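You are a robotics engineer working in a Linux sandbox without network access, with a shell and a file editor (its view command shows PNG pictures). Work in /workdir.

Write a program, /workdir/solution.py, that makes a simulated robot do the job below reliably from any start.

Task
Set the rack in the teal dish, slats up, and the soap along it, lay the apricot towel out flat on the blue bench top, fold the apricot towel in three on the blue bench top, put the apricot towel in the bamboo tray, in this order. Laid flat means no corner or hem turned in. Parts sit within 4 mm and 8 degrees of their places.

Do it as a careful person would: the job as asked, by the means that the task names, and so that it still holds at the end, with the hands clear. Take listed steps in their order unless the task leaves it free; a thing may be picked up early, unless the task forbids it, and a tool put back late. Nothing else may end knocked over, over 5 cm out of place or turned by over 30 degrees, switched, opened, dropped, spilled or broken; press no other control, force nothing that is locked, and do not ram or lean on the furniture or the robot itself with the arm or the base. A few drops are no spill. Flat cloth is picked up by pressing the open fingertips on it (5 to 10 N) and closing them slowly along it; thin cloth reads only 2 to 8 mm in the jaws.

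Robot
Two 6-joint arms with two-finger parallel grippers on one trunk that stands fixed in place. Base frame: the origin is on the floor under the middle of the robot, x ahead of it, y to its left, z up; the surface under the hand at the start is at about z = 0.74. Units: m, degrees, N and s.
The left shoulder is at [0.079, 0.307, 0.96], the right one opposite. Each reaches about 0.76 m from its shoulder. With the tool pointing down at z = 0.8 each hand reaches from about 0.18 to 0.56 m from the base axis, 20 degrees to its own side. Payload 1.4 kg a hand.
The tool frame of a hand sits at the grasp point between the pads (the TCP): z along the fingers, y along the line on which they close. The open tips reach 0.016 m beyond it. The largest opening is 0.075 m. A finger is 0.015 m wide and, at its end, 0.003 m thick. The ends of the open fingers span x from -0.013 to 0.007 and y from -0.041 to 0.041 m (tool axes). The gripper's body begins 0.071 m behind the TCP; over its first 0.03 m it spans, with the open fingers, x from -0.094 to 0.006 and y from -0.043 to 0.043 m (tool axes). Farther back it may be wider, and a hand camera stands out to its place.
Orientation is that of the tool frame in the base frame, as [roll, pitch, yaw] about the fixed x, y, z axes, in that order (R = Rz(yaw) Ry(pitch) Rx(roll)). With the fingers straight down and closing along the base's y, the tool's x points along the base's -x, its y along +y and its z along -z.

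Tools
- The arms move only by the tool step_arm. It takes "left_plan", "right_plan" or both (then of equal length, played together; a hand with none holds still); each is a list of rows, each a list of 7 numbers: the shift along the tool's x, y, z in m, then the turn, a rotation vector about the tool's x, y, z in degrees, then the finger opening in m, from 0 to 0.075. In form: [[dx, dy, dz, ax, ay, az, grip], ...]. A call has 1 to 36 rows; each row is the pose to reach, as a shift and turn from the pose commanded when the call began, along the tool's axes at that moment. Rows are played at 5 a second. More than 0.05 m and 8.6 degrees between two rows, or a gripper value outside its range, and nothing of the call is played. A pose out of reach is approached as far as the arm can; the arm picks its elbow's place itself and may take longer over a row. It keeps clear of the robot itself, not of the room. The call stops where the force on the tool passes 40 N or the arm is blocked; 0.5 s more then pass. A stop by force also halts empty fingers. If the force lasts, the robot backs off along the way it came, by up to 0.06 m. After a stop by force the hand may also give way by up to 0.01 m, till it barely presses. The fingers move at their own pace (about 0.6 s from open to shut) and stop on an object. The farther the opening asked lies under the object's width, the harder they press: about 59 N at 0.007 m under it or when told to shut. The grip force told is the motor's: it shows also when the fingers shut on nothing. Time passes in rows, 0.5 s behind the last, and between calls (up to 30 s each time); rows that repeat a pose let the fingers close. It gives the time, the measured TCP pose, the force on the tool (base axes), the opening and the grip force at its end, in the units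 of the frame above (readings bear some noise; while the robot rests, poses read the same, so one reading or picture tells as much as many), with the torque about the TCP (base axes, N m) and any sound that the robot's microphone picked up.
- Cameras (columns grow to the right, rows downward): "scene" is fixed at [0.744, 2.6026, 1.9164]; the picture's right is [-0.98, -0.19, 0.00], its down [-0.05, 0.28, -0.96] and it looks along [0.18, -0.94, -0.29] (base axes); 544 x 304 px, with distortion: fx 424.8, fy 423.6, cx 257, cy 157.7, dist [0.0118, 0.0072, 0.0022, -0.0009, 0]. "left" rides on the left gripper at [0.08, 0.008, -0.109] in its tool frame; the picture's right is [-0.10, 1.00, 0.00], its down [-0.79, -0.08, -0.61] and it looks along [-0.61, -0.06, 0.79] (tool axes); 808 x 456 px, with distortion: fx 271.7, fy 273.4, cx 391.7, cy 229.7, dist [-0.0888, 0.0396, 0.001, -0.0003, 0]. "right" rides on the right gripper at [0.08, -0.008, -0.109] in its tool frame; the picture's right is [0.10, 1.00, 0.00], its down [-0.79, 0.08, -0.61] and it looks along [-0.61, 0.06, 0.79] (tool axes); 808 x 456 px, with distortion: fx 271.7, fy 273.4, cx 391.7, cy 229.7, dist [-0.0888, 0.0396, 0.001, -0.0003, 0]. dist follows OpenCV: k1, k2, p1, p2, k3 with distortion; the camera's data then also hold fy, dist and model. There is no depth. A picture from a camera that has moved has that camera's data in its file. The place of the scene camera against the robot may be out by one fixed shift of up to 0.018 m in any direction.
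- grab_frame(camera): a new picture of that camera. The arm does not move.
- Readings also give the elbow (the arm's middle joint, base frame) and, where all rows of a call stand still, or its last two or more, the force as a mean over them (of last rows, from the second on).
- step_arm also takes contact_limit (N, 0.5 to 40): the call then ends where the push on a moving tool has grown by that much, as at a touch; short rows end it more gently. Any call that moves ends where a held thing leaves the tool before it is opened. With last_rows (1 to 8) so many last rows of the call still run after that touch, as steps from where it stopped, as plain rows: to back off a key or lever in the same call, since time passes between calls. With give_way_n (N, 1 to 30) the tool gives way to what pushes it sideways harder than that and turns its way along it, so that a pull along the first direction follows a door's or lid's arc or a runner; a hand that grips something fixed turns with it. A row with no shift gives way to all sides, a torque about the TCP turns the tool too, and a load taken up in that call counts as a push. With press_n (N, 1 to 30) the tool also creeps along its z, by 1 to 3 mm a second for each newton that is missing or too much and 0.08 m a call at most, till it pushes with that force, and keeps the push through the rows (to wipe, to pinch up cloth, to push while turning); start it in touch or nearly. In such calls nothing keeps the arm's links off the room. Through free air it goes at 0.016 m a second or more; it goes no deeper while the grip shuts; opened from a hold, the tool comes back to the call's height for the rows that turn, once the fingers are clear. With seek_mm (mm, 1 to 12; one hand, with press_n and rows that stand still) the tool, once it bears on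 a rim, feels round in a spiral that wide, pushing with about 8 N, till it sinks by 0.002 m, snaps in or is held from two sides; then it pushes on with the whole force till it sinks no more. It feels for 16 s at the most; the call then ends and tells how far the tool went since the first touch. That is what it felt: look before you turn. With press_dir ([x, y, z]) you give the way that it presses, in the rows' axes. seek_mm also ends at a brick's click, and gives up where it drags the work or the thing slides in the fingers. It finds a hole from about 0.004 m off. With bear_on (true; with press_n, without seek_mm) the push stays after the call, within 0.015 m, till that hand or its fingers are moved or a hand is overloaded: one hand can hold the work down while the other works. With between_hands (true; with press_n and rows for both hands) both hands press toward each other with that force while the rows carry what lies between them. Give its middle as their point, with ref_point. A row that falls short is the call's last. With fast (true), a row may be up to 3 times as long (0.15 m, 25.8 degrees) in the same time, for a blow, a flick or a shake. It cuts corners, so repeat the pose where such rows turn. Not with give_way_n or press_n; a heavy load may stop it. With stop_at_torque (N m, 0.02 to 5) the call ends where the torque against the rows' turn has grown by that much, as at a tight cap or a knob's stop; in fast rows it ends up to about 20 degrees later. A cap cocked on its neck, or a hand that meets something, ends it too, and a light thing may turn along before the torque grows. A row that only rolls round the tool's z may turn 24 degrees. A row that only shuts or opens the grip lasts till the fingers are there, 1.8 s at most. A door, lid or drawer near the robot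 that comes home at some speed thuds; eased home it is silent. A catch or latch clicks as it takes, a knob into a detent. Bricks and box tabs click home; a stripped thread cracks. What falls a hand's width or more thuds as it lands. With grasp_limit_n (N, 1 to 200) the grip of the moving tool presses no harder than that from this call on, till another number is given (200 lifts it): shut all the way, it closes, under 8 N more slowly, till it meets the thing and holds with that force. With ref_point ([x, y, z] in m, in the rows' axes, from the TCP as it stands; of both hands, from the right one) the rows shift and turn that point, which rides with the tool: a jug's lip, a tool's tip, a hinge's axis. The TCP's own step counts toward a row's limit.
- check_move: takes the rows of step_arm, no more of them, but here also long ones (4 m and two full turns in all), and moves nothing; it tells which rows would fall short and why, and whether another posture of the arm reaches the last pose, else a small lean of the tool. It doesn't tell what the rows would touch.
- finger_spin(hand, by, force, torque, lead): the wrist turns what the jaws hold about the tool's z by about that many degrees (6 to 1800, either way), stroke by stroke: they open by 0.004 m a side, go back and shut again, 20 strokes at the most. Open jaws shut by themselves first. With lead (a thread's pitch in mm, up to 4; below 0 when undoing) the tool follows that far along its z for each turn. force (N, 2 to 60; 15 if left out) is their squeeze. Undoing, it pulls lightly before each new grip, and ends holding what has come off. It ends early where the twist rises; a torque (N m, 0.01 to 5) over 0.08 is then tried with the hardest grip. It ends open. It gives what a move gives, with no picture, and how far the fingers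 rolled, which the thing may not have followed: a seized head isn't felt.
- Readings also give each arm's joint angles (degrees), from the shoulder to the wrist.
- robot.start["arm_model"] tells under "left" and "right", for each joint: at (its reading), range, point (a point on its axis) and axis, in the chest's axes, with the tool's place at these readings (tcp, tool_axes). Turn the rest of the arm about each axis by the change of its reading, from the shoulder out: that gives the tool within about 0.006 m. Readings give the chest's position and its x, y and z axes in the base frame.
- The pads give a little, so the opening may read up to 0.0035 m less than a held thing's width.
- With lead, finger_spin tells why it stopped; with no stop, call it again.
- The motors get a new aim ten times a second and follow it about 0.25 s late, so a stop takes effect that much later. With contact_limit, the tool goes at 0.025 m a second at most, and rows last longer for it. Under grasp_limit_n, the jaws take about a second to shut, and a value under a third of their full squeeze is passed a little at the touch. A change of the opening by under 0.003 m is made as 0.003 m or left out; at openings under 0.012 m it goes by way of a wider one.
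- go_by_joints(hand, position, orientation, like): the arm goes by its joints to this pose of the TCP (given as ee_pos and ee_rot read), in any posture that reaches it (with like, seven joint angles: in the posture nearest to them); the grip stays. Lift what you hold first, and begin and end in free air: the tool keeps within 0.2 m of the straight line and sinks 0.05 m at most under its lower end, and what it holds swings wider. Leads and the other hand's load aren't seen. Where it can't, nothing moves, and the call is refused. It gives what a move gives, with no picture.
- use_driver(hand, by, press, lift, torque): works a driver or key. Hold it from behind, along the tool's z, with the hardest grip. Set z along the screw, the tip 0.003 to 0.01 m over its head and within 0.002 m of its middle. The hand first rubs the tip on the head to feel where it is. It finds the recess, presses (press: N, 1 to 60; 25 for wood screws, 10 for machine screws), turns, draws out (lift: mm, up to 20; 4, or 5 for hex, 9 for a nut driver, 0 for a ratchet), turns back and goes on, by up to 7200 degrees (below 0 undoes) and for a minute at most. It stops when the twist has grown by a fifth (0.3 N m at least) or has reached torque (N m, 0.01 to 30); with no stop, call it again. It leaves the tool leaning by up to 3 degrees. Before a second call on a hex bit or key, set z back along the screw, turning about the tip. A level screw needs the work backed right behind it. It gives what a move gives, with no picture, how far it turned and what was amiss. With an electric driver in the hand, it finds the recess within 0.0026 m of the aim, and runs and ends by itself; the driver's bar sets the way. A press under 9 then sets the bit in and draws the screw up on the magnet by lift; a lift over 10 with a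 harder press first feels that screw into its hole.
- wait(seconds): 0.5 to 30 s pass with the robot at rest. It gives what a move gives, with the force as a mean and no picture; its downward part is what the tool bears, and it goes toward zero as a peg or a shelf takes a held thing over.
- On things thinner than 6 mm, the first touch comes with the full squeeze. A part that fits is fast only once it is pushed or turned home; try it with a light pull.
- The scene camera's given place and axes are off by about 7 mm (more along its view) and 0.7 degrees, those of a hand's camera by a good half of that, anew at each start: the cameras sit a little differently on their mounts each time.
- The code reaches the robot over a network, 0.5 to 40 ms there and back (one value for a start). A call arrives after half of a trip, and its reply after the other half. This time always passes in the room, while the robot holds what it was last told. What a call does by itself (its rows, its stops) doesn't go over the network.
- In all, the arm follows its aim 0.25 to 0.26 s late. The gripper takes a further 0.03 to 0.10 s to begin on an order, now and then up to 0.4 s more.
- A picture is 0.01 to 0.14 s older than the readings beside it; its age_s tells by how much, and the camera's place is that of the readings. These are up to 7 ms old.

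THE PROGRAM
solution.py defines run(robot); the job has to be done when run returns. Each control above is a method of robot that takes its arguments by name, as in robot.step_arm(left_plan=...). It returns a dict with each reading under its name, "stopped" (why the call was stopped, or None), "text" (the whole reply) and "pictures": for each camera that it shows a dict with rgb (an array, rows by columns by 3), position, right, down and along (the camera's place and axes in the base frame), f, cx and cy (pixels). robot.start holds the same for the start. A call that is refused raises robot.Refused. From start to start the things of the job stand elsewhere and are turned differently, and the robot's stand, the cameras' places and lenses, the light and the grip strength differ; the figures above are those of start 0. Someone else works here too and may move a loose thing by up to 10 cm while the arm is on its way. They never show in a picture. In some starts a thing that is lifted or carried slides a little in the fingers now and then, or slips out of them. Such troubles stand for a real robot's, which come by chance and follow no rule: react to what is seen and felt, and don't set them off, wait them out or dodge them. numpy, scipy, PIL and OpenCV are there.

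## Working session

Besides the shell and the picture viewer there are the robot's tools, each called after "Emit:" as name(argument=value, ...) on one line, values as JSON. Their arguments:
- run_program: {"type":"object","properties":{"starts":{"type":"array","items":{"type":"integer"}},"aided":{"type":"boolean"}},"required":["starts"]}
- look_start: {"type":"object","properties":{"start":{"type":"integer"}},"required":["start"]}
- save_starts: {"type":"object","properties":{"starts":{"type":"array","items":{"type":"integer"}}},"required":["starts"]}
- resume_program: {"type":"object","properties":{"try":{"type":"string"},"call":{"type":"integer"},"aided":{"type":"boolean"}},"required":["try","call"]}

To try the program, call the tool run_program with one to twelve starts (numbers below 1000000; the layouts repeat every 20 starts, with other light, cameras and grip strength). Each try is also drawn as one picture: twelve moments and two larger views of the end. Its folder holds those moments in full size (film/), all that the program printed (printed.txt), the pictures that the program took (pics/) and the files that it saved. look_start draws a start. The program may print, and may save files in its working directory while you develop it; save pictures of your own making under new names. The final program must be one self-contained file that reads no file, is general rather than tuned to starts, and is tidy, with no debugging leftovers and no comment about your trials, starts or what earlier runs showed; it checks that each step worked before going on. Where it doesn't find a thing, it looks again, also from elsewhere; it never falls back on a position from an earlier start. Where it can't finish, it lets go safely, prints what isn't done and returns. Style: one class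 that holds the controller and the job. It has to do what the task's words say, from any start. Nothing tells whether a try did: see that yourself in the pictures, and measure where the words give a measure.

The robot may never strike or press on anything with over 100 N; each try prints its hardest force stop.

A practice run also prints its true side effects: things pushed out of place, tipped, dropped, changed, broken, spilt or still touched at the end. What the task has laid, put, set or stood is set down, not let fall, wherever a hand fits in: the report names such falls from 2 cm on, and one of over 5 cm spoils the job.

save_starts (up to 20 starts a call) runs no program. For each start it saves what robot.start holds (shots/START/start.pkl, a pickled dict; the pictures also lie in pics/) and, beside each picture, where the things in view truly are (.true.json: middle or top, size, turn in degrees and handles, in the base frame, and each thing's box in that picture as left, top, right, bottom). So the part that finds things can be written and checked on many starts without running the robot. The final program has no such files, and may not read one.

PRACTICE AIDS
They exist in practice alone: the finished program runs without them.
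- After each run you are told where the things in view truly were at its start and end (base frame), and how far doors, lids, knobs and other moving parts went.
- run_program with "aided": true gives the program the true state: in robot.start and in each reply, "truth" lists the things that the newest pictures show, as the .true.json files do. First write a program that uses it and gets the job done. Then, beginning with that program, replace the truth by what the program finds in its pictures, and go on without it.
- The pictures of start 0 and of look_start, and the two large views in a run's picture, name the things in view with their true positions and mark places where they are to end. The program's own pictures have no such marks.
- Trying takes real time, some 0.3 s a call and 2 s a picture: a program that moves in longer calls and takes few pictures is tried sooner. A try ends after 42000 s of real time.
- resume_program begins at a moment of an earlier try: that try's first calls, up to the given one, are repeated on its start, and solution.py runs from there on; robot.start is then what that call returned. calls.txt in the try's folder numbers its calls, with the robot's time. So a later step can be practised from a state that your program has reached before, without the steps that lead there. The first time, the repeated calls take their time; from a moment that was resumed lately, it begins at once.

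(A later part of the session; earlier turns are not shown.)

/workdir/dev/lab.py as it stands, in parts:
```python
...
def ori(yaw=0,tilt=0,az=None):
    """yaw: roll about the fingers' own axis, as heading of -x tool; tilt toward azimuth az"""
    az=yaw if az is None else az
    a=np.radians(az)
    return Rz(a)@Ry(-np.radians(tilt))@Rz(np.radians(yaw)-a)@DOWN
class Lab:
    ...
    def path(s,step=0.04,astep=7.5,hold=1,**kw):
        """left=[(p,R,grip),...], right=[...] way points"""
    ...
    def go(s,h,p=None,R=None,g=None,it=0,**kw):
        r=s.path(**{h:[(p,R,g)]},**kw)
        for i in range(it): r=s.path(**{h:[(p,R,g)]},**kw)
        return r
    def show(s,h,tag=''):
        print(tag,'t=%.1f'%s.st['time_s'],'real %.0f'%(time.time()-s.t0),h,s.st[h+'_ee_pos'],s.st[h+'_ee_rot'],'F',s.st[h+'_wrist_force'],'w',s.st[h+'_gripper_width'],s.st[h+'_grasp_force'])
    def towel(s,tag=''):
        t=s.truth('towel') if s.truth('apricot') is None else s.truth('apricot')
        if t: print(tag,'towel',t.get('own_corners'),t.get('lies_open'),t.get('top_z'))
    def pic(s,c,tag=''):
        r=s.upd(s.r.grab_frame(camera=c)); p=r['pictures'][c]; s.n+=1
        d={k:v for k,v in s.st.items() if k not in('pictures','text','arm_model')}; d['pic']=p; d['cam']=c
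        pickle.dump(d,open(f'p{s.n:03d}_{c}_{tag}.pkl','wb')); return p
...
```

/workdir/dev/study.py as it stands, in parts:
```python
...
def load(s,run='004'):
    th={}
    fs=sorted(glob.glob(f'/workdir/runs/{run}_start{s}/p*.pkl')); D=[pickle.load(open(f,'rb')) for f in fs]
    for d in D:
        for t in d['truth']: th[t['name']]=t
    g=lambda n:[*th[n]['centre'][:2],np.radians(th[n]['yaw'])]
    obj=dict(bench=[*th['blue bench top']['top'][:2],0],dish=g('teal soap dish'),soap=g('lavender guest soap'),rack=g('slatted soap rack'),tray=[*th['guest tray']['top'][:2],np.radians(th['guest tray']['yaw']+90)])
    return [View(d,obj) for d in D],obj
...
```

```bash
cd /workdir; cat dev/part2_vision.py dev/part3_parts.py dev/part9_tail.py; cat dev/replay0.py
```

```text
    # ------------------------------------------------------------------ pictures

    @staticmethod
    def picture_axes(picture):
        u, _, vt = np.linalg.svd(np.array([picture["right"], picture["down"], picture["along"]], float).T)
        return u @ vt

    @staticmethod
    def sample(image, pixels):
        pixels = np.asarray(pixels, np.float32)
        values = cv2.remap(image, pixels.reshape(len(pixels), -1, 2), None, cv2.INTER_LINEAR,
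                           borderMode=cv2.BORDER_REPLICATE)
        return values.reshape(pixels.shape[:-1] + image.shape[2:])

    @staticmethod
    def rays(view, pixels):
        """Directions (x, y, 1) in the camera's frame, by the lens figures as told."""
        picture = view.picture
        if not len(pixels):
            return np.zeros((0, 3))
        matrix = np.array([[picture["f"], 0, picture["cx"]], [0, picture["fy"], picture["cy"]], [0, 0, 1.0]])
        flat = cv2.undistortPointsIter(np.asarray(pixels, float).reshape(-1, 1, 2), matrix,
                                       np.asarray(picture["dist"], float), None, None, (3, 25, 1e-6)).reshape(-1, 2)
        return np.c_[flat, np.ones(len(flat))]

    def aim(self, view, arm, play):
        """Set the view's tool and camera pose and lens correction from an arm model."""
        shift, axes = self.mount[view.hand]
        view.tool = self.forward(view.hand, view.q + arm[:6] + play)
        view.place = view.tool[0] + view.tool[1] @ (shift + arm[6:9] / 1000)
        view.axes = view.tool[1] @ axes @ turn(arm[9:12])
        view.scale = np.array([1 + arm[12] / 100] * 2 + [1.0])
        view.shift = np.r_[arm[13:15] / view.picture["f"], 0.0]

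    @staticmethod
    def project(view, points):
        """Pixels of points in the base frame; points out of view land far outside the picture."""
        picture = view.picture
        local = (np.atleast_2d(points) - view.place) @ view.axes
        depth = np.maximum(local[:, 2], 0.4 * np.hypot(local[:, 0], local[:, 1]) + 1e-6)
        x, y, _ = ((local / depth[:, None] - view.shift) / view.scale).T
        k1, k2, p1, p2, k3 = picture["dist"]
        r2 = x * x + y * y
        radial = 1 + r2 * (k1 + r2 * (k2 + r2 * k3))
        return np.c_[picture["f"] * (x * radial + 2 * p1 * x * y + p2 * (r2 + 2 * x * x)) + picture["cx"],
                     picture["fy"] * (y * radial + p1 * (r2 + 2 * y * y) + 2 * p2 * x * y) + picture["cy"]]

    def cast(self, view, pixels, height=0.0):
        """Where pixels meet the level at a height over the bench top."""
        way = (self.rays(view, pixels) * view.scale + view.shift) @ view.axes.T
        return view.place + way * ((TOP + height - view.place[2]) / np.minimum(way[:, 2], -1e-3))[:, None]

    def over_bench(self, points, margin=0.0):
        place, axes = self.thing("bench")
        return (np.abs((np.atleast_2d(points) - place) @ axes)[:, :2] < np.array(SIZE["bench"][:2]) / 2 + margin).all(1)

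    def sort_colours(self, view):
        """Take the picture's colours relative to the bench's, and mark what has which colour."""
        smooth = cv2.GaussianBlur(view.picture["rgb"].astype(np.float32), (0, 0), 0.8) + 6.0
        rows, columns = np.indices(smooth.shape[:2], dtype=np.float32)
        outward = ((columns - view.picture["cx"]) ** 2 + (rows - view.picture["cy"]) ** 2) / 400.0 ** 2
        grid = np.s_[4::8, 4::8]
        ground = self.cast(view, np.c_[columns[grid].ravel(), rows[grid].ravel()])
        if "bench" in self.found:
            inner = self.over_bench(ground, -0.03)
        else:
            inner = (np.abs(ground[:, 0] - 0.58) < 0.22) & (np.abs(ground[:, 1] - 0.1) < 0.4)
        logs, far = np.log(smooth[grid].reshape(-1, 3)), outward[grid].ravel()
        tint = logs[:, [0, 2]] - logs[:, 1:2]
        colour = self.bench_colour.get(view.hand)
        level = np.log(150.0)
        if inner.sum() > 30:
            inner &= (logs[:, 1] > np.percentile(logs[inner, 1], 90) - 0.7)
            if colour is None:
                colour = np.array([np.median(tint[inner], axis=0), [0.0, 0.0]])
            basis = np.c_[np.ones(len(far)), far]
            for spread in (0.1, 0.07, 0.06):
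                near = inner & (np.abs(tint - basis @ colour) < spread).all(1)
                unclipped = near & (logs.max(1) < np.log(252.0))
                a = basis[unclipped]
                colour = colour + np.linalg.solve(a.T @ a + 30 * np.eye(2), a.T @ (tint[unclipped] - a @ colour))
            if near.sum() > 30:
                level = np.median(logs[near, 1])
                self.bench_colour[view.hand] = colour
        if colour is None:
            raise RuntimeError("the bench is not in view")
        tints = np.exp(colour[0] + outward[..., None] * colour[1]).astype(np.float32)
        view.relative = smooth / (np.float32(np.exp(level)) * np.dstack([tints[..., 0], np.ones_like(rows), tints[..., 1]]))
        r, g, b = np.moveaxis(view.relative, 2, 0)
        red, blue = np.log(r / g), np.log(b / g)
        glare = (smooth[..., 2] > 252) & (smooth[..., 0] < smooth[..., 1] + 2) & (smooth[..., 1] > 215)
        view.dark = view.relative.max(2) < 0.45
        view.mask = {
            "bench": ((red < 0.09) & (red > -0.15) & (np.abs(blue) < 0.09) & (g > 0.35)) | glare,
            "dish": (red < -0.17) & (blue < -0.02) & (g > 0.16),
            "soap": (red > 0.11) & (blue > -0.045) & (red + 2.2 * blue > 0.09) & (r > 0.5) & ~glare,
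            "wood": (red > 0.2) & (blue < -0.22) & (red < 0.3 - 0.35 * blue) & (red > -0.42 * blue) & (g > 0.25),
            "towel": (red > 0.42) & (blue < -0.27) & (red > 0.3 - 0.35 * blue) & (blue < -0.42 * red) & (r > 0.2),
        }
        view.mask["rack"] = view.mask["tray"] = view.mask["wood"]
        view.contrast = {"bench": g + b - r, "dish": g - r, "soap": r + b - 2 * g, "rack": r - b, "tray": r - b,
                         "towel": r - b}

    def outline(self, view, name, region, beside):
        """Rays through the region's outline, at the places where the mask beside lies outside it."""
        contours, _ = cv2.findContours(region, cv2.RETR_EXTERNAL, cv2.CHAIN_APPROX_NONE)
        if not contours:
            return np.zeros((0, 3))
        pixels = np.vstack(contours)[:, 0].astype(np.float32)
        if name != "bench":
            filled = cv2.fillConvexPoly(np.zeros_like(region), cv2.convexHull(pixels.astype(np.int32)), 1)
            if name == "rack":
                core = cv2.erode(filled, np.ones((5, 5), np.uint8))
                pixels = pixels[core[pixels[:, 1].astype(int), pixels[:, 0].astype(int)] == 0]
                region = filled
        pixels = pixels[(pixels > 4).all(1) & (pixels < np.array(region.shape[::-1]) - 5).all(1)]
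        pixels = pixels[::6 if name in ("bench", "tray") else max(2, len(pixels) // 130)]
        if len(pixels) < 4:
            return np.zeros((0, 3))
        soft = cv2.blur(region.astype(np.float32), (7, 7))
        normal = np.stack([self.sample(soft, pixels - d) - self.sample(soft, pixels + d) for d in 2 * np.eye(2)], 1)
        normal /= np.linalg.norm(normal, axis=1, keepdims=True) + 1e-9
        steps = np.arange(-4.0, 4.1, 0.5)
        profile = self.sample(view.contrast[name], pixels[:, None] + normal[:, None] * steps[:, None])
        fall = profile[:, :-2] - profile[:, 2:]
        fall = np.maximum(fall - 0.45 * fall.max(1, keepdims=True), 0) + 1e-9
        if name == "dish":
            fall *= np.cumsum(fall[:, ::-1], 1)[:, ::-1] < 0.8 * fall.sum(1, keepdims=True) + fall
        offset = (fall * steps[1:-1]).sum(1) / fall.sum(1)
        keep = (np.abs(offset) < 2.9) & (self.sample(beside.astype(np.float32), pixels + 5 * normal) > 0.5)
        return self.rays(view, (pixels + normal * offset[:, None])[keep])

    def fingertips(self, view):
        """Rays through the two fingertips, with the points in the tool frame that they show."""
        opening, found = self.width(view.hand), []
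        if opening < 0.03 or self.holding[view.hand]:
            return found
        for side in (-1, 1):
            point = np.array([0.006, side * (opening / 2 + 0.0017), TIP[2]])
            u, v = self.project(view, view.tool[0] + view.tool[1] @ point)[0].round().astype(int)
            window = np.s_[v - 28:v + 36, u - 30:u + 30]
            patch = cv2.resize(view.relative[window].max(2), None, fx=4, fy=4)
            behind, finger = np.percentile(patch, 75), np.percentile(patch, 4)
            _, labels = cv2.connectedComponents((patch < (behind + finger) / 2).astype(np.uint8))
            if behind < 2 * finger or not labels[-1].any():
                continue
            ys, xs = np.nonzero(labels == np.bincount(labels[-1][labels[-1] > 0]).argmax())
            top = ys.min()
            if not 8 < top < len(patch) - 45 or not 11 < np.ptp(xs[ys == top + 40]) / 4 < 17:
                continue
            pixel = [u - 30 + xs[ys == top + 8].mean() / 4 - 0.375, v - 28 + top / 4 - 0.5]
            if view.mask["bench"][int(pixel[1]) - 8:int(pixel[1]) - 4, int(pixel[0]) - 5:int(pixel[0]) + 6].all():
                found.append((self.rays(view, [pixel])[0], point))
        return found

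    # ------------------------------------------------------------------ fitting outlines

    def thing(self, name, values=None):
        """Pose of a thing that stands on the bench."""
        x, y, yaw = self.state[SLOT[name]] if values is None else values
        return np.array([x / 1000, y / 1000, TOP]), rot(2, yaw)

    @staticmethod
    def pair(view, name, pose, rays, gate):
        """Pair outline rays with the nearest edges of the thing's shape; drop those over gate pixels off."""
        local = (SHAPE[name] @ pose[1].T + pose[0] - view.place) @ view.axes
        true = rays * view.scale + view.shift
        if name == "bench":
            x, y, _ = (view.place - pose[0]) @ pose[1]
            near, right, left = (int(v) for v in (x > SHAPE[name][0, 0], y > SHAPE[name][0, 1], y < SHAPE[name][2, 1]))
            edges = np.array([(near, 2 + near), (right, 4 + right), (2 + left, 6 + left), (5, 7)])
            a, b = local[edges[:, 0]], local[edges[:, 1]]
            normal = np.cross(a, b)
            off = np.abs(true @ normal.T) / np.hypot(normal[:, 0], normal[:, 1])
            off[(true @ np.cross(normal, a).T < 0) | (true @ np.cross(b, normal).T < 0)] = 9.0
            nearest, off = off.argmin(1), off.min(1)
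        else:
            flat = local[:, :2] / np.maximum(local[:, 2:], 0.01)
            hull = cv2.convexHull(flat.astype(np.float32), returnPoints=False)[:, 0]
            edges = np.c_[hull, np.roll(hull, -1)]
            along = flat[edges[:, 1]] - flat[edges[:, 0]]
            normal = along[:, ::-1] * [1, -1] / (np.linalg.norm(along, axis=1, keepdims=True) + 1e-9)
            off = true[:, :2] @ normal.T - (normal * flat[edges[:, 0]]).sum(1)
            nearest, off = off.argmax(1), np.abs(off.max(1))
        keep = off * view.picture["f"] < gate
        return rays[keep], edges[nearest[keep]]

    @staticmethod
    def misfit(view, name, pose, rays, edges):
        """Pixel distances of paired rays from their edges."""
        local = (SHAPE[name] @ pose[1].T + pose[0] - view.place) @ view.axes
        a, b = local[edges[:, 0]], local[edges[:, 1]]
        normal = a[:, [1, 2, 0]] * b[:, [2, 0, 1]] - a[:, [2, 0, 1]] * b[:, [1, 2, 0]]
        return ((normal * (rays * view.scale + view.shift)).sum(1) * view.picture["f"]
                / (np.hypot(normal[:, 0], normal[:, 1]) + 1e-12))

    def fit(self, view, name, rays, start, spread, gates=(60, 30, 15, 8, 5, 3, 3)):
        """Fit a thing's pose to its outline; spread: how far (mm, degrees) it may move along and about its axes."""
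        spread = np.asarray(spread, float)
        free, change = np.flatnonzero(spread), np.zeros(6)

        def pose(c):
            return start[0] + start[1] @ c[:3] / 1000, start[1] @ turn(c[3:])

        information = np.diag(spread[free] ** -2.0)
        for gate in gates:
            paired = self.pair(view, name, pose(change), rays, gate)
            error = self.misfit(view, name, pose(change), *paired)
            slope = np.stack([(self.misfit(view, name, pose(change + 0.05 * np.eye(6)[i]), *paired) - error) / 0.05
                              for i in free], 1)
            weighted = slope.T / (4.0 + (6.0 * error / gate) ** 2)
            information = weighted @ slope + np.diag(spread[free] ** -2.0)
            change[free] -= np.linalg.solve(information, weighted @ error + change[free] / spread[free] ** 2)
        doubt = np.zeros(6)
        doubt[free] = np.sqrt(np.diag(np.linalg.inv(information)))
        return SimpleNamespace(pose=pose(change), rays=rays, doubt=doubt,
                               agreeing=len(self.pair(view, name, pose(change), rays, 3.0)[0]))

    def patches(self, view, name):
        """The patches of a thing's colour that lie over the bench: (mask, middle, length, width)."""
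        mask = cv2.morphologyEx(view.mask[name].astype(np.uint8), cv2.MORPH_OPEN, np.ones((2, 2), np.uint8))
        joined = cv2.morphologyEx(mask, cv2.MORPH_CLOSE, np.ones((7, 7), np.uint8)) if name == "rack" else mask
        _, labels, stats, middles = cv2.connectedComponentsWithStats(joined)
        found = []
        for i in 1 + np.argsort(-stats[1:, 4])[:10]:
            if stats[i, 4] < 120 or not self.over_bench(self.cast(view, middles[i:i + 1], 0.02), 0.01)[0]:
                continue
            region = ((labels == i) & (mask > 0)).astype(np.uint8)
            ground = self.cast(view, cv2.convexHull(cv2.findNonZero(region))[:, 0], 0.7 * SIZE[name][2])
            middle, sides, _ = cv2.minAreaRect(ground[:, :2].astype(np.float32))
            found.append((region, np.array(middle), max(sides), min(sides)))
        return found

    def search(self, view, name):
        """Find a thing that stands on the bench, wherever it is in the picture."""
        length, width, _ = SIZE[name]
        best = None
        for region, middle, long_side, short_side in self.patches(view, name):
            if not (0.7 * length < long_side < 1.15 * length + 0.04 and 0.5 * width < short_side < 1.15 * width + 0.04):
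                continue
            rays = self.outline(view, name, region, view.mask["bench"])
            if len(rays) < 20:
                continue
            for yaw in (0, 45, 90, 135):
                match = self.fit(view, name, rays, (at(middle, 0.0), rot(2, yaw)), [60, 60, 6, 0, 0, 40])
                sure = match.doubt[:2].max() < 3 and match.doubt[5] < 3
                if sure and match.agreeing > max(0.8 * len(rays), best.agreeing if best else 0):
                    best = match
        return best

    def track(self, view, name, pose, spread, beside=None, margin=14):
        """Find a thing near where it is expected, also if only part of it shows."""
        hull = cv2.convexHull(self.project(view, SHAPE[name] @ pose[1].T + pose[0]).clip(-2000, 3000).astype(np.int32))
        near = cv2.fillConvexPoly(np.zeros(view.dark.shape, np.uint8), hull, 1)
        near = cv2.dilate(near, np.ones((2 * margin + 1,) * 2, np.uint8))
        region = cv2.morphologyEx(view.mask[name].astype(np.uint8) & near, cv2.MORPH_OPEN, np.ones((2, 2), np.uint8))
        if region.sum() < 100:
            return None
        rays = self.outline(view, name, region, view.mask["bench"] if beside is None else beside)
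        if len(rays) < 15:
            return None
        match = self.fit(view, name, rays, pose, spread, (margin + 4, margin, 8, 5, 3, 3))
        return match if match.agreeing > max(14, 0.6 * len(rays)) else None

    def place_bench(self, view, rays):
        """A first guess of the bench's place, from its outline."""
        def score(x, y):
            pose = self.thing("bench", (x, y, 0.0))
            error = self.misfit(view, "bench", pose, *self.pair(view, "bench", pose, rays, 30))
            return (1 - (error / 30) ** 2).sum()

        guesses = [(x, y) for x in range(440, 801, 30) for y in range(-150, 401, 30)]
        self.state[SLOT["bench"]] = (*max(guesses, key=lambda guess: score(*guess)), 0.0)
        self.found.add("bench")

    def adjust(self, view, seen, tips, gates):
        """One Kalman update of the arm model and the things' places; seen: {name: (rays, guessed place)}.

        Each picture has its own joint play, and each thing may have jumped since the last one.
        """
        loose = [name for name in seen if name != "bench"]
        jump = {name: slice(51 + 3 * i, 54 + 3 * i) for i, name in enumerate(loose)}
        prior = np.r_[self.state, np.zeros(6 + 3 * len(loose))]
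        z = np.r_[self.state, view.play, np.zeros(3 * len(loose))]
        for name in loose:
            z[jump[name]] = seen[name][1] - self.state[SLOT[name]]
        jump_spread = {name: np.array([100.0, 100.0, 60.0]) for name in loose}
        known = np.linalg.inv(self.covariance)
        arm = SLOT[view.hand]

        def pose(v, name):
            return self.thing(name, v[SLOT[name]] + (v[jump[name]] if name in jump else 0.0))

        def errors(v, pairs):
            self.aim(view, v[arm], v[45:51])
            parts = [self.misfit(view, name, pose(v, name), *pairs[name]) for name in seen]
            for ray, point in tips:
                local = (view.tool[0] + view.tool[1] @ point - view.place) @ view.axes
                parts.append((local / local[2] - ray * view.scale - view.shift)[:2] * view.picture["f"])
            return np.concatenate(parts)

        for count, gate in enumerate(gates):
            self.aim(view, z[arm], z[45:51])
            pairs = {name: self.pair(view, name, pose(z, name), seen[name][0], gate) for name in seen}
            error = errors(z, pairs)
            slope = np.zeros((len(error), len(z)))
            for i in np.r_[(arm, *(SLOT[name] for name in seen))]:
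                slope[:, i] = (errors(z + 0.02 * (np.arange(len(z)) == i), pairs) - error) / 0.02
            slope[:, 45:51] = slope[:, arm][:, :6]
            for name in loose:
                slope[:, jump[name]] = slope[:, SLOT[name]]
            weight = 1 / (max(3.0, gate / 1.5) ** 2 * (1 + (2.5 * error / gate) ** 2))
            weight[len(error) - 2 * len(tips):] = 1.0
            belief = block_diag(known, np.diag(np.concatenate([JOINT_PLAY, *jump_spread.values()]) ** -2.0))
            covariance = np.linalg.inv(belief + (slope.T * weight) @ slope)
            z = z - covariance @ (belief @ (z - prior) + (slope.T * weight) @ error)
            if count == len(gates) - 3:
                for name in loose:
                    doubt = covariance[jump[name], jump[name]] + np.eye(3)
                    if name in self.found and z[jump[name]] @ np.linalg.solve(doubt, z[jump[name]]) < 12:
                        jump_spread[name] = np.array([0.6, 0.6, 0.5])
        merge = np.eye(45, len(z))
        for name in loose:
            merge[SLOT[name], jump[name]] = np.eye(3)
        view.play = z[45:51]
        self.aim(view, z[arm], view.play)
        return merge @ z, merge @ covariance @ merge.T

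    def look(self, hand):
        """Take a picture, refine the model with it and note which things it shows."""
        picture = self.robot.grab_frame(camera=hand)["pictures"][hand]
        shift, axes = self.mount[hand]
        tool_axes = self.picture_axes(picture) @ axes.T
        view = SimpleNamespace(hand=hand, picture=picture, play=np.zeros(6),
                               q=self.inverse(hand, picture["position"] - tool_axes @ shift, tool_axes)[0])
        self.aim(view, self.state[SLOT[hand]], view.play)
        self.sort_colours(view)
        bench = cv2.morphologyEx(view.mask["bench"].astype(np.uint8), cv2.MORPH_OPEN, np.ones((3, 3), np.uint8))
        _, labels, stats, _ = cv2.connectedComponentsWithStats(bench)
        bench = ((stats[:, 4] > 1500)[labels] & (labels > 0)).astype(np.uint8)
        rays = self.outline(view, "bench", bench, ~(view.mask["towel"] | view.mask["wood"]))
        if "bench" not in self.found:
            self.place_bench(view, rays)
        seen, tips = {"bench": (rays, None)}, self.fingertips(view)
        rough = np.trace(self.covariance[SLOT[hand], SLOT[hand]][:6, :6]) > 8
        self.adjust(view, seen, tips, (45, 30, 20, 12, 8, 5) if rough else (9, 5))
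        for name in sorted(self.on_bench):
            match = None
            if name in self.found:
                match = self.track(view, name, self.thing(name), [12, 12, 2, 0, 0, 6])
            if match is None or match.agreeing < 0.8 * len(match.rays):
                match = self.search(view, name) or match
            if match:
                yaw, before = heading(match.pose[1][:, 0]), self.state[SLOT[name]][2]
                seen[name] = (match.rays, np.r_[match.pose[0][:2] * 1000, before + wrap(yaw - before, 180)])
        self.state, self.covariance = self.adjust(view, seen, tips, (8, 5, 4, 3, 3))
        self.play[hand] = view.play
        self.found |= set(seen)
        view.seen = set(seen)
        return view

    # ------------------------------------------------------------------ survey

    def survey(self):
        """Look over the bench from several postures, until the arms are modelled and all things found."""
        for round_ in range(3):
            shift = np.array([0.04, 0.0, -0.02]) * round_
            for x, y, z, yaw, tilt in ((0.32, 0.22, 0.99, -10, 0), (0.42, 0.27, 0.97, -75, 0), (0.36, 0.16, 0.9, 20, 0)):
                self.follow({hand: [(np.array([x, 0.04 + y * SIDE[hand], z]) + shift, facing(yaw * SIDE[hand], tilt), OPEN)]
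                             for hand in HANDS})
                for hand in HANDS:
                    self.look(hand)
            if self.on_bench <= self.found:
                return
        raise RuntimeError("not found: " + ", ".join(sorted(self.on_bench - self.found)))


def run(robot):
    BenchJob(robot).run()
# run the vision on the recorded calibration pictures
import sys,glob,pickle,time,numpy as np
from core import *
np.set_printoptions(precision=1,suppress=True,linewidth=200)
class Fake:
    def grab_frame(s,camera): return {'pictures':{camera:s.d['pic']}}
for s in map(int,sys.argv[1:]):
    r=Fake(); r.start=pickle.load(open(f'/workdir/shots/{s}/start.pkl','rb')); J=BenchJob(r); th={}
    D=[pickle.load(open(f,'rb')) for f in sorted(glob.glob(f'/workdir/runs/004_start{s}/p*.pkl'))]
    for d in D:
        for t in d['truth']: th[t['name']]=t
    g=lambda n:[*np.array(th[n]['centre'][:2])*1e3,th[n]['yaw']]
    T=dict(bench=[*np.array(th['blue bench top']['top'][:2])*1e3,0],dish=g('teal soap dish'),soap=g('lavender guest soap'),rack=g('slatted soap rack'),tray=[*np.array(th['guest tray']['top'][:2])*1e3,th['guest tray']['yaw']+90])
    R=[d for d in D if d['cam']=='right'];L=[d for d in D if d['cam']=='left']
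    for i,d in enumerate([x for p in zip(L,R) for x in p]):
        r.d=d; J.reading.update(d); t=time.time(); v=J.look(d['cam']); t=time.time()-t
        e={k:J.state[SLOT[k]]-T[k] for k in T if k in J.found}
        if i in(0,1,3,5,7,11,15,23): print(i,d['cam'][0],'%.2fs'%t,len(J.fingertips(v)),''.join(sorted(k[0] for k in v.seen)).ljust(5),*[k[0]+str(np.r_[a[:2],wrap(a[2],180)]) for k,a in e.items()])
    for h in HANDS: print('   ',h,J.state[SLOT[h]])
```

```bash
cd /workdir; cat dev/lab.py dev/sheet.py dev/common.py; cat solution.py; ls runs
```

```text
"""experiment helper (development only)"""
import numpy as np, pickle, time, cv2
from scipy.spatial.transform import Rotation as Rot
from kin import *
np.set_printoptions(precision=4,suppress=True,linewidth=160)
def ori(yaw=0,tilt=0,az=None):
    """yaw: roll about the fingers' own axis, as heading of -x tool; tilt toward azimuth az"""
    az=yaw if az is None else az
    a=np.radians(az)
    return Rz(a)@Ry(-np.radians(tilt))@Rz(np.radians(yaw)-a)@DOWN
class Lab:
    def __init__(s,robot):
        s.r=robot; s.st=dict(robot.start); s.n=0; s.t0=time.time()
        if 'left_ee_pos' not in s.st: s.upd(robot.wait(seconds=0.5))
        s.grip={h:s.st[h+'_gripper_width'] for h in('left','right')}
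        for h in s.grip:
            if s.grip[h]<0.015: s.grip[h]=0.0
    def upd(s,r): s.st.update(r); return r
    def pose(s,h): return np.array(s.st[h+'_ee_pos']),Rot.from_euler('xyz',s.st[h+'_ee_rot'],degrees=True).as_matrix()
    def truth(s,name):
        for t in s.st['truth']:
            if name in t['name']: return t
    def path(s,step=0.04,astep=7.5,hold=1,**kw):
        """left=[(p,R,grip),...], right=[...] way points"""
        hs=[h for h in('left','right') if kw.get(h)]; W={h:kw.pop(h) for h in hs}
        kw.pop('left',None);kw.pop('right',None)
        cur={h:s.pose(h) for h in hs}; rows={h:[] for h in hs}; base=dict(cur)
        for i in range(len(W[hs[0]])):
            n=1;T={}
            for h in hs:
                p,R,g=(list(W[h][i])+[None,None])[:3]; R=cur[h][1] if R is None else R; p=cur[h][0] if p is None else np.array(p,float)
                rv=Rot.from_matrix(R@cur[h][1].T).as_rotvec(); T[h]=(p,R,rv,s.grip[h] if g is None else g)
                n=max(n,int(np.ceil(np.linalg.norm(p-cur[h][0])/step)),int(np.ceil(np.degrees(np.linalg.norm(rv))/astep)))
                if not ok(h,p,R,0,.515): print('!! out of reach',h,p,ik(h,p,R))
            for h in hs:
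                p,R,rv,g=T[h]
                for k in range(1,n+1):
                    rows[h].append((cur[h][0]+(p-cur[h][0])*k/n,Rot.from_rotvec(rv*k/n).as_matrix()@cur[h][1],s.grip[h]+(g-s.grip[h])*k/n))
                cur[h]=(p,R); s.grip[h]=g
        for h in hs: rows[h]+=[rows[h][-1]]*hold
        N=len(rows[hs[0]])
        for a in range(0,N,36):
            pl={}
            for h in hs:
                p0,R0=base[h]
                pl[h+'_plan']=[[*map(float,R0.T@(p-p0)),*map(float,Rot.from_matrix(R0.T@R).as_rotvec(degrees=True)),float(np.clip(g,0,.075))] for p,R,g in rows[h][a:a+36]]
                base[h]=rows[h][min(a+35,N-1)][:2]
            r=s.upd(s.r.step_arm(**pl,**kw))
            if r['stopped']: print('stopped:',r['stopped'][:110]); break
        return r
    def go(s,h,p=None,R=None,g=None,it=0,**kw):
        r=s.path(**{h:[(p,R,g)]},**kw)
        for i in range(it): r=s.path(**{h:[(p,R,g)]},**kw)
        return r
    def show(s,h,tag=''):
        print(tag,'t=%.1f'%s.st['time_s'],'real %.0f'%(time.time()-s.t0),h,s.st[h+'_ee_pos'],s.st[h+'_ee_rot'],'F',s.st[h+'_wrist_force'],'w',s.st[h+'_gripper_width'],s.st[h+'_grasp_force'])
    def towel(s,tag=''):
        t=s.truth('towel') if s.truth('apricot') is None else s.truth('apricot')
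        if t: print(tag,'towel',t.get('own_corners'),t.get('lies_open'),t.get('top_z'))
    def pic(s,c,tag=''):
        r=s.upd(s.r.grab_frame(camera=c)); p=r['pictures'][c]; s.n+=1
        d={k:v for k,v in s.st.items() if k not in('pictures','text','arm_model')}; d['pic']=p; d['cam']=c
        pickle.dump(d,open(f'p{s.n:03d}_{c}_{tag}.pkl','wb')); return p
    def pinch(s,h,g0,n=7,rows=10):
        s.upd(s.r.step_arm(**{h+'_plan':[[0,0,0,0,0,0,g0]]*5},press_n=n)); s.show(h,'pressed')
        s.upd(s.r.step_arm(**{h+'_plan':[[0,0,0,0,0,0,max(0,g0*(1-(i+1)/rows))] for i in range(rows+3)]},press_n=n)); s.grip[h]=0; s.show(h,'shut')
import sys,glob,pickle,os
from PIL import Image,ImageDraw
# usage: sheet.py rundir cols width [pattern ...]
d=sys.argv[1]; cols=int(sys.argv[2]); w=int(sys.argv[3])
fs=sum([sorted(glob.glob(f'{d}/{p}.pkl')) for p in (sys.argv[4:] or ['p*'])],[])
h=w*456//808
im=Image.new('RGB',(w*cols,h*((len(fs)+cols-1)//cols)))
for i,f in enumerate(fs):
    a=Image.fromarray(pickle.load(open(f,'rb'))['pic']['rgb']).resize((w,h),Image.LANCZOS).rotate(180)
    ImageDraw.Draw(a).text((3,3),os.path.basename(f)[:-4],fill=(255,255,0)); im.paste(a,(w*(i%cols),h*(i//cols)))
im.save('/tmp/z.png')
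import pickle, json, numpy as np, cv2
from scipy.spatial.transform import Rotation as Rot
from scipy.optimize import least_squares
np.set_printoptions(precision=4,suppress=True,linewidth=160)
def camR(p): 
    R=np.array([p['right'],p['down'],p['along']],float).T
    u,s,vt=np.linalg.svd(R); return u@vt
def proj(P,pos,R,p,dist=True):
    q=(np.atleast_2d(P)-pos)@R
    x=q[:,0]/q[:,2]; y=q[:,1]/q[:,2]
    if dist:
        k1,k2,p1,p2,k3=p['dist']; r2=x*x+y*y; f=1+k1*r2+k2*r2*r2+k3*r2**3
        x,y=x*f+2*p1*x*y+p2*(r2+2*x*x), y*f+p1*(r2+2*y*y)+2*p2*x*y
    return np.c_[p['f']*x+p['cx'],p['fy']*y+p['cy']]
def boxpts(t):
    c=np.array(t['centre']); s=np.array(t['size'])/2; a=np.radians(t['yaw'])
    R=np.array([[np.cos(a),-np.sin(a),0],[np.sin(a),np.cos(a),0],[0,0,1]])
    return np.array([c+R@(s*[i,j,k]) for i in(-1,1) for j in(-1,1) for k in(-1,1)])
def fit_true(p,things):
    R0=camR(p); pos0=np.array(p['position'],float)
    T=[t for t in things if 'size' in t and 'centre' in t and 'box' in t]
    def res(x):
        R=Rot.from_rotvec(x[3:]).as_matrix()@R0; out=[]
        for t in T:
            uv=proj(boxpts(t),pos0+x[:3],R,p)
            b=np.array(t['box'],float); m=np.r_[uv.min(0),uv.max(0)]
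            w=((b>-20)&(b<[830,480,830,480])).astype(float)
            if b[0]<-100 or b[2]>900 or b[1]<-100 or b[3]>560: w*=0.1
            out+=list((m-b)*w)
        return np.r_[out,x[:3]/0.05,x[3:]/0.3]
    r=least_squares(res,np.zeros(6),loss='soft_l1')
    return r.x,np.sqrt(np.mean(r.fun[:-6]**2)) if T else 0,len(T)
def topview(p,z=0.74,x0=0.1,x1=1.05,y0=-0.65,y1=0.85,res=0.0015,dx=None):
    xs=np.arange(x1,x0,-res); ys=np.arange(y1,y0,-res)
    X,Y=np.meshgrid(xs,ys,indexing='ij'); P=np.c_[X.ravel(),Y.ravel(),np.full(X.size,z)]
    R=camR(p); pos=np.array(p['position'],float)
    if dx is not None: R=Rot.from_rotvec(dx[3:]).as_matrix()@R; pos=pos+dx[:3]
    uv=proj(P,pos,R,p); q=(P-pos)@R
    bad=(q[:,2]<0.01)|(np.hypot(q[:,0],q[:,1])>2.0*q[:,2]); uv[bad]=-10
    return cv2.remap(p['rgb'],uv[:,0].reshape(X.shape).astype('f4'),uv[:,1].reshape(X.shape).astype('f4'),cv2.INTER_LINEAR)
import sys; sys.path.insert(0,'/workdir/dev')
from lab import *
def run(robot):
    print('begin',time.time())
    L=Lab(robot)
    rng=np.random.default_rng(1)
    b=L.truth('bench'); xn=b['top'][0]-0.345; yc=b['top'][1]
    d=np.array(L.truth('dish')['centre'])
    for h,sg in(('right',-1),('left',1)):
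        o='left' if h=='right' else 'right'
        L.go(o,[0.2,-sg*0.45,1.0],ori(0,0))
        P=[([0.33,sg*0.25,1.0],ori(0,0)),([0.3,sg*0.15,1.02],ori(-sg*30,10)),([0.4,sg*0.2,1.05],ori(-sg*70,30,0)),([0.45,sg*0.3,0.95],ori(-sg*90,0)),
           ([0.42,d[1]+sg*0.12,0.86],ori(-sg*60,0)),([d[0]-0.03,d[1]+sg*0.05,0.85],ori(-sg*20,0)),([d[0]-0.03,d[1]+sg*0.05,0.85],ori(-sg*100,0)),([d[0]-0.03,d[1]+sg*0.05,0.9],ori(sg*40,0)),
           ([0.55,sg*0.1,0.9],ori(-sg*20,25)),([0.62,sg*0.15,0.88],ori(-sg*100,35,-sg*15)),([0.55,sg*0.2,1.0],ori(sg*60,35,-sg*15)),([0.25,sg*0.3,0.92],ori(0,0)),([0.33,sg*0.25,1.0],ori(0,0))]
        for i,(p,R) in enumerate(P):
            if not ok(h,p,R): print('skip',h,i); continue
            L.go(h,p,R,step=0.048,astep=8.3,hold=1); L.show(h,str(i)); L.pic(h,str(i))
    print('end',time.time())
002_start0
003_start0
004_start11
004_start12
004_start3
004_start9
```

View /workdir/start0/pics/000_right.png

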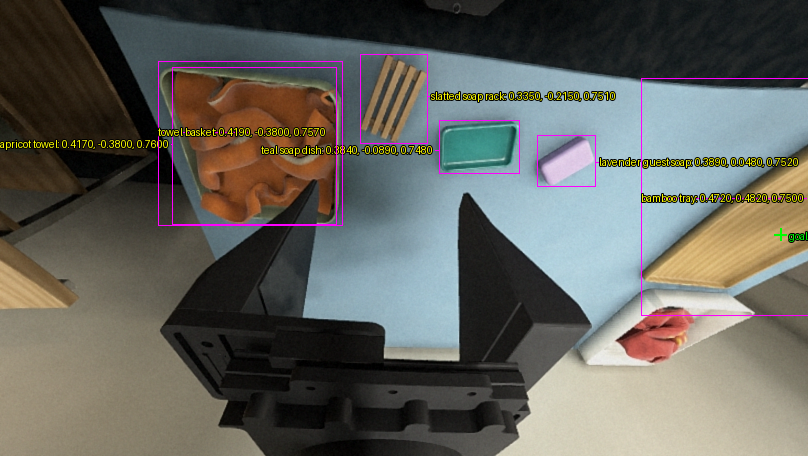

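```bash
cd /workdir; cat runs/003_start0/calls.txt | cut -c1-200; cat runs/003_start0/printed.txt | cut -c1-250; python3 - <<'E'
import json
t=json.load(open('shots/0/pics/000_right.true.json'))
for x in (t if isinstance(t,list) else t['things']): print(x)
E
```

```text
1 2.4 s step_arm
2 2.4 s grab_frame
3 2.5 s grab_frame
4 4.5 s step_arm
5 5.4 s step_arm
6 5.4 s grab_frame
7 8.9 s step_arm
8 8.9 s grab_frame
9 10.5 s step_arm
10 19.4 s step_arm
11 19.4 s grab_frame
12 20.8 s step_arm
13 20.8 s grab_frame
14 20.9 s grab_frame
15 23.3 s step_arm
16 23.3 s grab_frame
17 25.3 s step_arm
18 25.3 s grab_frame
 t=5.4 real 16 right [0.4885, -0.3137, 0.8289] [179.7, 0.2, 135.1] F [1.1, 0.4, 0.3] w 0.0397 0.0
stopped: stopped in row 8 (right hand): the force on the tool changed by as much as was asked; the commanded pose now l
touch t=8.9 real 38 right [0.4896, -0.313, 0.7764] [179.2, 0.8, 135.0] F [0.4, -0.2, 0.3] w 0.0397 0.1
pressed t=10.5 real 53 right [0.4903, -0.3133, 0.7759] [179.1, 0.9, 135.0] F [-2.4, 0.4, 4.6] w 0.0397 0.0
shut t=19.4 real 152 right [0.4957, -0.3143, 0.7685] [178.1, 1.5, 135.0] F [-0.9, -1.1, 7.9] w 0.0044 58.7
 towel [[0.328, -0.283, 0.769], [0.322, -0.463, 0.747], [0.497, -0.478, 0.781], [0.508, -0.288, 0.747]] 0.32 0.793
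 t=20.8 real 169 right [0.4823, -0.311, 0.8514] [-179.3, -1.0, 134.9] F [-1.0, -1.1, -0.5] w 0.0044 58.6
 towel [[0.328, -0.283, 0.769], [0.322, -0.463, 0.747], [0.492, -0.477, 0.783], [0.469, -0.267, 0.79]] 0.31 0.848
 t=23.3 real 191 right [0.4787, -0.2018, 1.0439] [-179.4, 33.2, 179.5] F [-2.4, -1.8, -3.8] w 0.0046 59.1
 towel [[0.325, -0.283, 0.786], [0.431, -0.462, 0.749], [0.533, -0.212, 0.823], [0.47, -0.187, 0.973]] 0.34 1.04
 t=25.3 real 206 right [0.475, -0.1509, 1.2167] [-179.5, 64.1, -160.1] F [0.2, -0.2, -2.1] w 0.0046 58.8
 towel [[0.417, -0.163, 0.863], [0.511, -0.188, 0.776], [0.533, -0.116, 1.017], [0.481, -0.113, 1.162]] 0.11 1.223
None
{'name': 'teal soap dish', 'centre': [0.384, -0.089, 0.748], 'size': [0.104, 0.064, 0.016], 'yaw': 101.0, 'tilt': 0, 'foot_top_z': [0.74, 0.756], 'box': [439, 120, 519, 173]}
{'name': 'slatted soap rack', 'centre': [0.335, -0.215, 0.751], 'size': [0.09, 0.05, 0.022], 'yaw': -17.0, 'tilt': 0, 'foot_top_z': [0.74, 0.762], 'box': [360, 54, 427, 143]}
{'name': 'lavender guest soap', 'centre': [0.389, 0.048, 0.752], 'size': [0.07, 0.044, 0.024], 'yaw': -44.0, 'tilt': 0, 'foot_top_z': [0.74, 0.764], 'box': [537, 135, 595, 186]}
{'name': 'apricot towel', 'centre': [0.417, -0.38, 0.76], 'corners': [[0.322, -0.463, 0.747], [0.506, -0.472, 0.75], [0.511, -0.29, 0.747], [0.327, -0.283, 0.769]], 'top_z': 0.796, 'own_corners': [[0.327, -0.283, 0.769], [0.322, -0.463, 0.747], [0.497, -0.479, 0.782], [0.511, -0.29, 0.747]], 'lies_open': 0.31, 'box': [172, 67, 336, 224]}
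{'name': 'blue bench top', 'top': [0.628, 0.07, 0.74], 'size': [1.186, 0.69], 'yaw': -90.0}
{'name': 'guest tray', 'top': [0.472, 0.482, 0.745], 'size': [0.2, 0.32], 'yaw': -92.0}
{'name': 'towel basket', 'centre': [0.419, -0.38, 0.757], 'size': [0.2, 0.2, 0.035], 'yaw': -92.0, 'tilt': 0, 'foot_top_z': [0.74, 0.775], 'box': [158, 61, 342, 225]}
{'name': 'bamboo tray', 'centre': [0.472, 0.482, 0.75], 'size': [0.21, 0.33, 0.02], 'yaw': -92.0, 'tilt': 0, 'foot_top_z': [0.74, 0.76], 'box': [641, 78, 1189, 315]}
```

```bash
cd /workdir; ls runs/003_start0; python3 dev/sheet.py runs/003_start0 3 520; python3 - <<'E'
import json,glob,numpy as np
for s in range(20):
    T={}
    for c in('left','right','scene'):
        t=json.load(open(f'shots/{s}/pics/000_{c}.true.json'))
        for x in (t if isinstance(t,list) else t['things']): T[x['name']]=x
    g=lambda n,k='centre':('%5.2f %5.2f %4d'%(*T[n][k][:2],T[n]['yaw'])) if n in T else ' '*16
    b=T['blue bench top']['top']
    print('%2d xn %.3f yc %.2f | dish %s | tray %s | basket %s | rack %s | soap %s'%(s,b[0]-.345,b[1],g('teal soap dish'),g('bamboo tray'),g('towel basket'),g('slatted soap rack'),g('lavender guest soap')))
E
```

```text
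calls.txt
film
film.png
p001_right_above.pkl
p002_left_side.pkl
p003_right_pre.pkl
p004_right_touch.pkl
p005_right_shut.pkl
p006_right_lift.pkl
p007_left_lift.pkl
p008_left_lift2.pkl
p009_left_lift3.pkl
pics
printed.txt
solution.py
 0 xn 0.283 yc 0.07 | dish  0.38 -0.09  101 | tray  0.47  0.48  -92 | basket  0.42 -0.38  -92 | rack  0.34 -0.21  -17 | soap  0.39  0.05  -44
 1 xn 0.233 yc 0.17 | dish  0.32 -0.02  171 | tray                  | basket  0.47 -0.28  -85 | rack  0.29 -0.16 -178 | soap  0.30  0.13   -1
 2 xn 0.183 yc 0.07 | dish  0.28 -0.09  -85 | tray                  | basket  0.33 -0.38  -83 | rack  0.27 -0.21  -92 | soap  0.29  0.05  110
 3 xn 0.233 yc 0.12 | dish  0.35 -0.04   94 | tray  0.42  0.46  -94 | basket  0.43 -0.34  -98 | rack  0.32 -0.17  -91 | soap  0.33  0.11   91
 4 xn 0.233 yc 0.02 | dish  0.33 -0.14    9 | tray  0.42  0.40  -95 | basket  0.36 -0.43  -92 | rack  0.31 -0.26  -71 | soap  0.30 -0.04   63
 5 xn 0.333 yc 0.17 | dish  0.45  0.02  -78 | tray  0.53  0.51  -97 | basket  0.57 -0.25 -105 | rack  0.39 -0.11  -95 | soap  0.42  0.13   -7
 6 xn 0.233 yc 0.02 | dish  0.34 -0.12   12 | tray  0.43  0.39  -89 | basket  0.51 -0.34  -52 | rack  0.31 -0.27 -137 | soap  0.30  0.04   62
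 7 xn 0.333 yc 0.12 | dish  0.42 -0.03  -88 | tray  0.54  0.45  -90 | basket  0.52 -0.33  -96 | rack  0.42 -0.15  151 | soap  0.44  0.13  132
 8 xn 0.333 yc 0.02 | dish  0.40 -0.13  -80 | tray  0.53  0.36  -86 | basket  0.51 -0.45  -87 | rack  0.40 -0.27  -75 | soap  0.42  0.04  -66
 9 xn 0.283 yc 0.02 | dish  0.35 -0.14 -114 | tray  0.47  0.36  -98 | basket  0.42 -0.43 -103 | rack  0.36 -0.25 -176 | soap  0.35  0.01   97
10 xn 0.283 yc 0.12 | dish  0.38 -0.03 -168 | tray                  | basket  0.42 -0.33  -85 | rack  0.37 -0.13  -88 | soap  0.33  0.10   20
11 xn 0.333 yc 0.22 | dish  0.43  0.08   41 | tray                  | basket  0.48 -0.25  -95 | rack  0.42 -0.06   56 | soap  0.39  0.20   64
12 xn 0.233 yc 0.12 | dish  0.34 -0.02  -26 | tray                  | basket  0.38 -0.33  -97 | rack  0.30 -0.15  -63 | soap  0.31  0.09  -64
13 xn 0.333 yc 0.17 | dish  0.45  0.02 -115 | tray                  | basket  0.52 -0.28  -95 | rack  0.42 -0.11 -101 | soap  0.40  0.17   28
14 xn 0.183 yc 0.07 | dish  0.28 -0.09  174 | tray                  | basket  0.42 -0.28  -84 | rack  0.26 -0.23  -97 | soap  0.21  0.04   75
15 xn 0.333 yc 0.02 | dish  0.45 -0.11 -163 | tray                  | basket  0.48 -0.44  -90 | rack  0.42 -0.25  -66 | soap  0.40 -0.00  -18
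16 xn 0.333 yc 0.17 | dish  0.42  0.07 -166 | tray  0.52  0.53  -93 | basket                  | rack  0.42 -0.14  114 | soap  0.42  0.18  -92
17 xn 0.283 yc 0.12 | dish  0.35 -0.07 -102 | tray                  | basket  0.54 -0.30  -93 | rack  0.37 -0.20    0 | soap  0.39  0.11  160
18 xn 0.283 yc 0.02 | dish  0.36 -0.10 -111 | tray                  | basket  0.55 -0.36  -77 | rack  0.37 -0.26  -87 | soap  0.38  0.05  -96
19 xn 0.333 yc 0.17 | dish  0.44  0.05 -112 | tray  0.54  0.55  -86 | basket  0.48 -0.29  -83 | rack  0.41 -0.11   78 | soap  0.44  0.16  177
```

View /tmp/z.png

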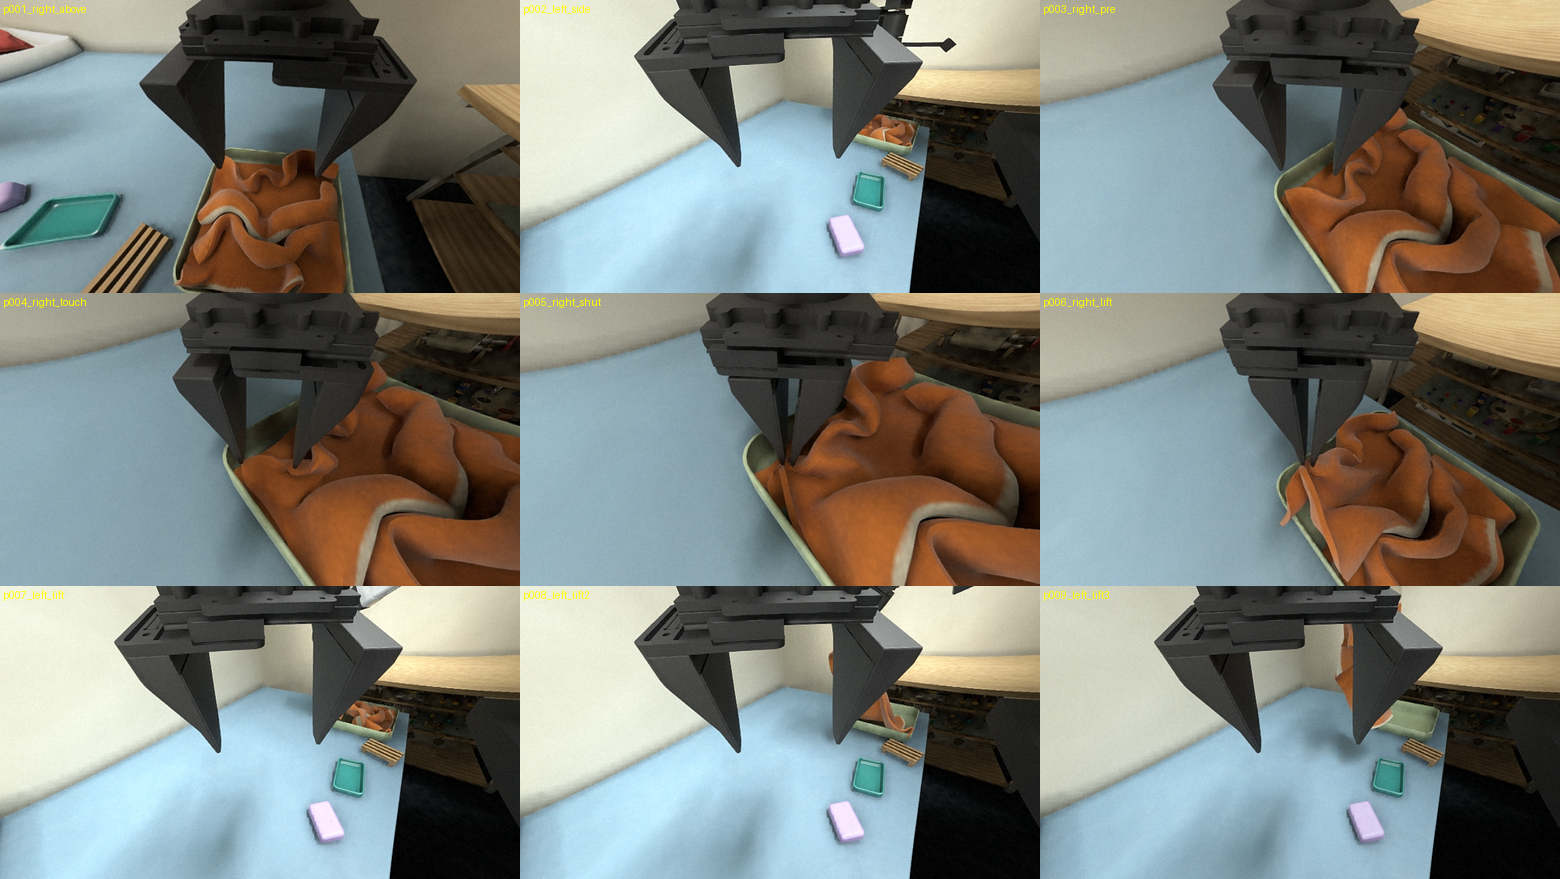

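```bash
cd /workdir; cat > solution.py <<'E'
import sys; sys.path.insert(0,'/workdir/dev')
from lab import *
def run(robot):
    L=Lab(robot)
    L.go('left',[0.3,0.33,1.02],ori(-40,20))
    L.go('right',[0.6,0.06,1.2],ori(35,85),hold=3); L.show('right'); L.towel('hang')
    L.go('left',[0.3,0.36,0.98],ori(-45,50)); L.pic('left','hang'); L.towel()
    L.path(right=[([0.61,0.03,1.12],ori(30,75)),([0.6,-0.08,0.95],ori(20,50)),([0.6,-0.2,0.82],ori(10,35)),([0.6,-0.25,0.775],ori(5,30))],step=0.03)
    L.show('right')
    L.go('left',[0.45,0.15,1.0],ori(-45,25)); L.pic('left','laid'); L.towel('laid')
    L.go('right',g=0.06,hold=3); L.go('right',[0.52,-0.25,0.98],ori(40,30)); L.pic('right','rel'); L.pic('left','rel'); L.towel('rel'); L.show('right')
E
```

```text
(no output)
```

Emit:
resume_program(try="003_start0", call=17, aided=true)

```text
start 0: the program ran to its end; ended at 42 s after 11 calls; force stops 0; side effects: none; picture: runs/005_start0/film.png
truly, at the start (base frame, m): teal soap dish middle [0.384, -0.089, 0.748], turned 101.0 degrees; slatted soap rack middle [0.335, -0.215, 0.751], turned -17.0 degrees; lavender guest soap middle [0.389, 0.048, 0.752], turned -44.0 degrees; apricot towel middle [0.417, -0.38, 0.76], its own corners [[0.327, -0.283, 0.769], [0.322, -0.463, 0.747], [0.497, -0.479, 0.782], [0.511, -0.29, 0.747]], 31% lying open; blue bench top top [0.628, 0.07, 0.74], turned -90.0 degrees; guest tray top [0.472, 0.482, 0.745], turned -92.0 degrees; towel basket middle [0.419, -0.38, 0.757], turned -92.0 degrees; bamboo tray middle [0.472, 0.482, 0.75], turned -92.0 degrees
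truly, at the end (base frame, m): teal soap dish middle [0.384, -0.089, 0.748], turned 101.0 degrees; slatted soap rack middle [0.335, -0.215, 0.751], turned -17.0 degrees; lavender guest soap middle [0.389, 0.048, 0.752], turned -44.0 degrees; apricot towel middle [0.611, -0.088, 0.756], its own corners [[0.566, -0.001, 0.743], [0.622, 0.003, 0.743], [0.668, -0.06, 0.787], [0.623, -0.183, 0.775]], 42% lying open; blue bench top top [0.628, 0.07, 0.74], turned -90.0 degrees; guest tray top [0.472, 0.482, 0.745], turned -92.0 degrees; towel basket middle [0.419, -0.38, 0.757], turned -92.0 degrees; bamboo tray middle [0.472, 0.482, 0.75], turned -92.0 degrees
 t=29.8 real 44 right [0.5977, 0.0603, 1.2163] [-172.5, 86.0, -137.3] F [-1.5, -0.6, -0.9] w 0.0046 58.9
hang towel [[0.527, 0.039, 0.872], [0.596, -0.052, 0.8], [0.655, 0.094, 1.026], [0.61, 0.11, 1.173]] 0.15 1.23
 towel [[0.535, 0.12, 0.87], [0.61, 0.026, 0.783], [0.659, 0.109, 1.029], [0.612, 0.112, 1.174]] 0.13 1.23
 t=36.3 real 115 right [0.6169, -0.237, 0.7818] [179.9, 32.1, -173.1] F [-3.3, -0.1, 2.2] w 0.0044 59.2
laid towel [[0.566, -0.001, 0.743], [0.622, 0.002, 0.743], [0.668, -0.063, 0.788], [0.626, -0.184, 0.772]] 0.39 0.788
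rel towel [[0.566, -0.001, 0.743], [0.622, 0.003, 0.743], [0.668, -0.06, 0.787], [0.623, -0.183, 0.775]] 0.42 0.787
 t=42.2 real 172 right [0.5197, -0.2522, 0.9701] [179.4, 28.4, -140.6] F [-0.9, 0.4, 0.1] w 0.0595 0.1
```

```bash
cd /workdir; python3 dev/sheet.py runs/005_start0 2 760
```

```text
(no output)
```

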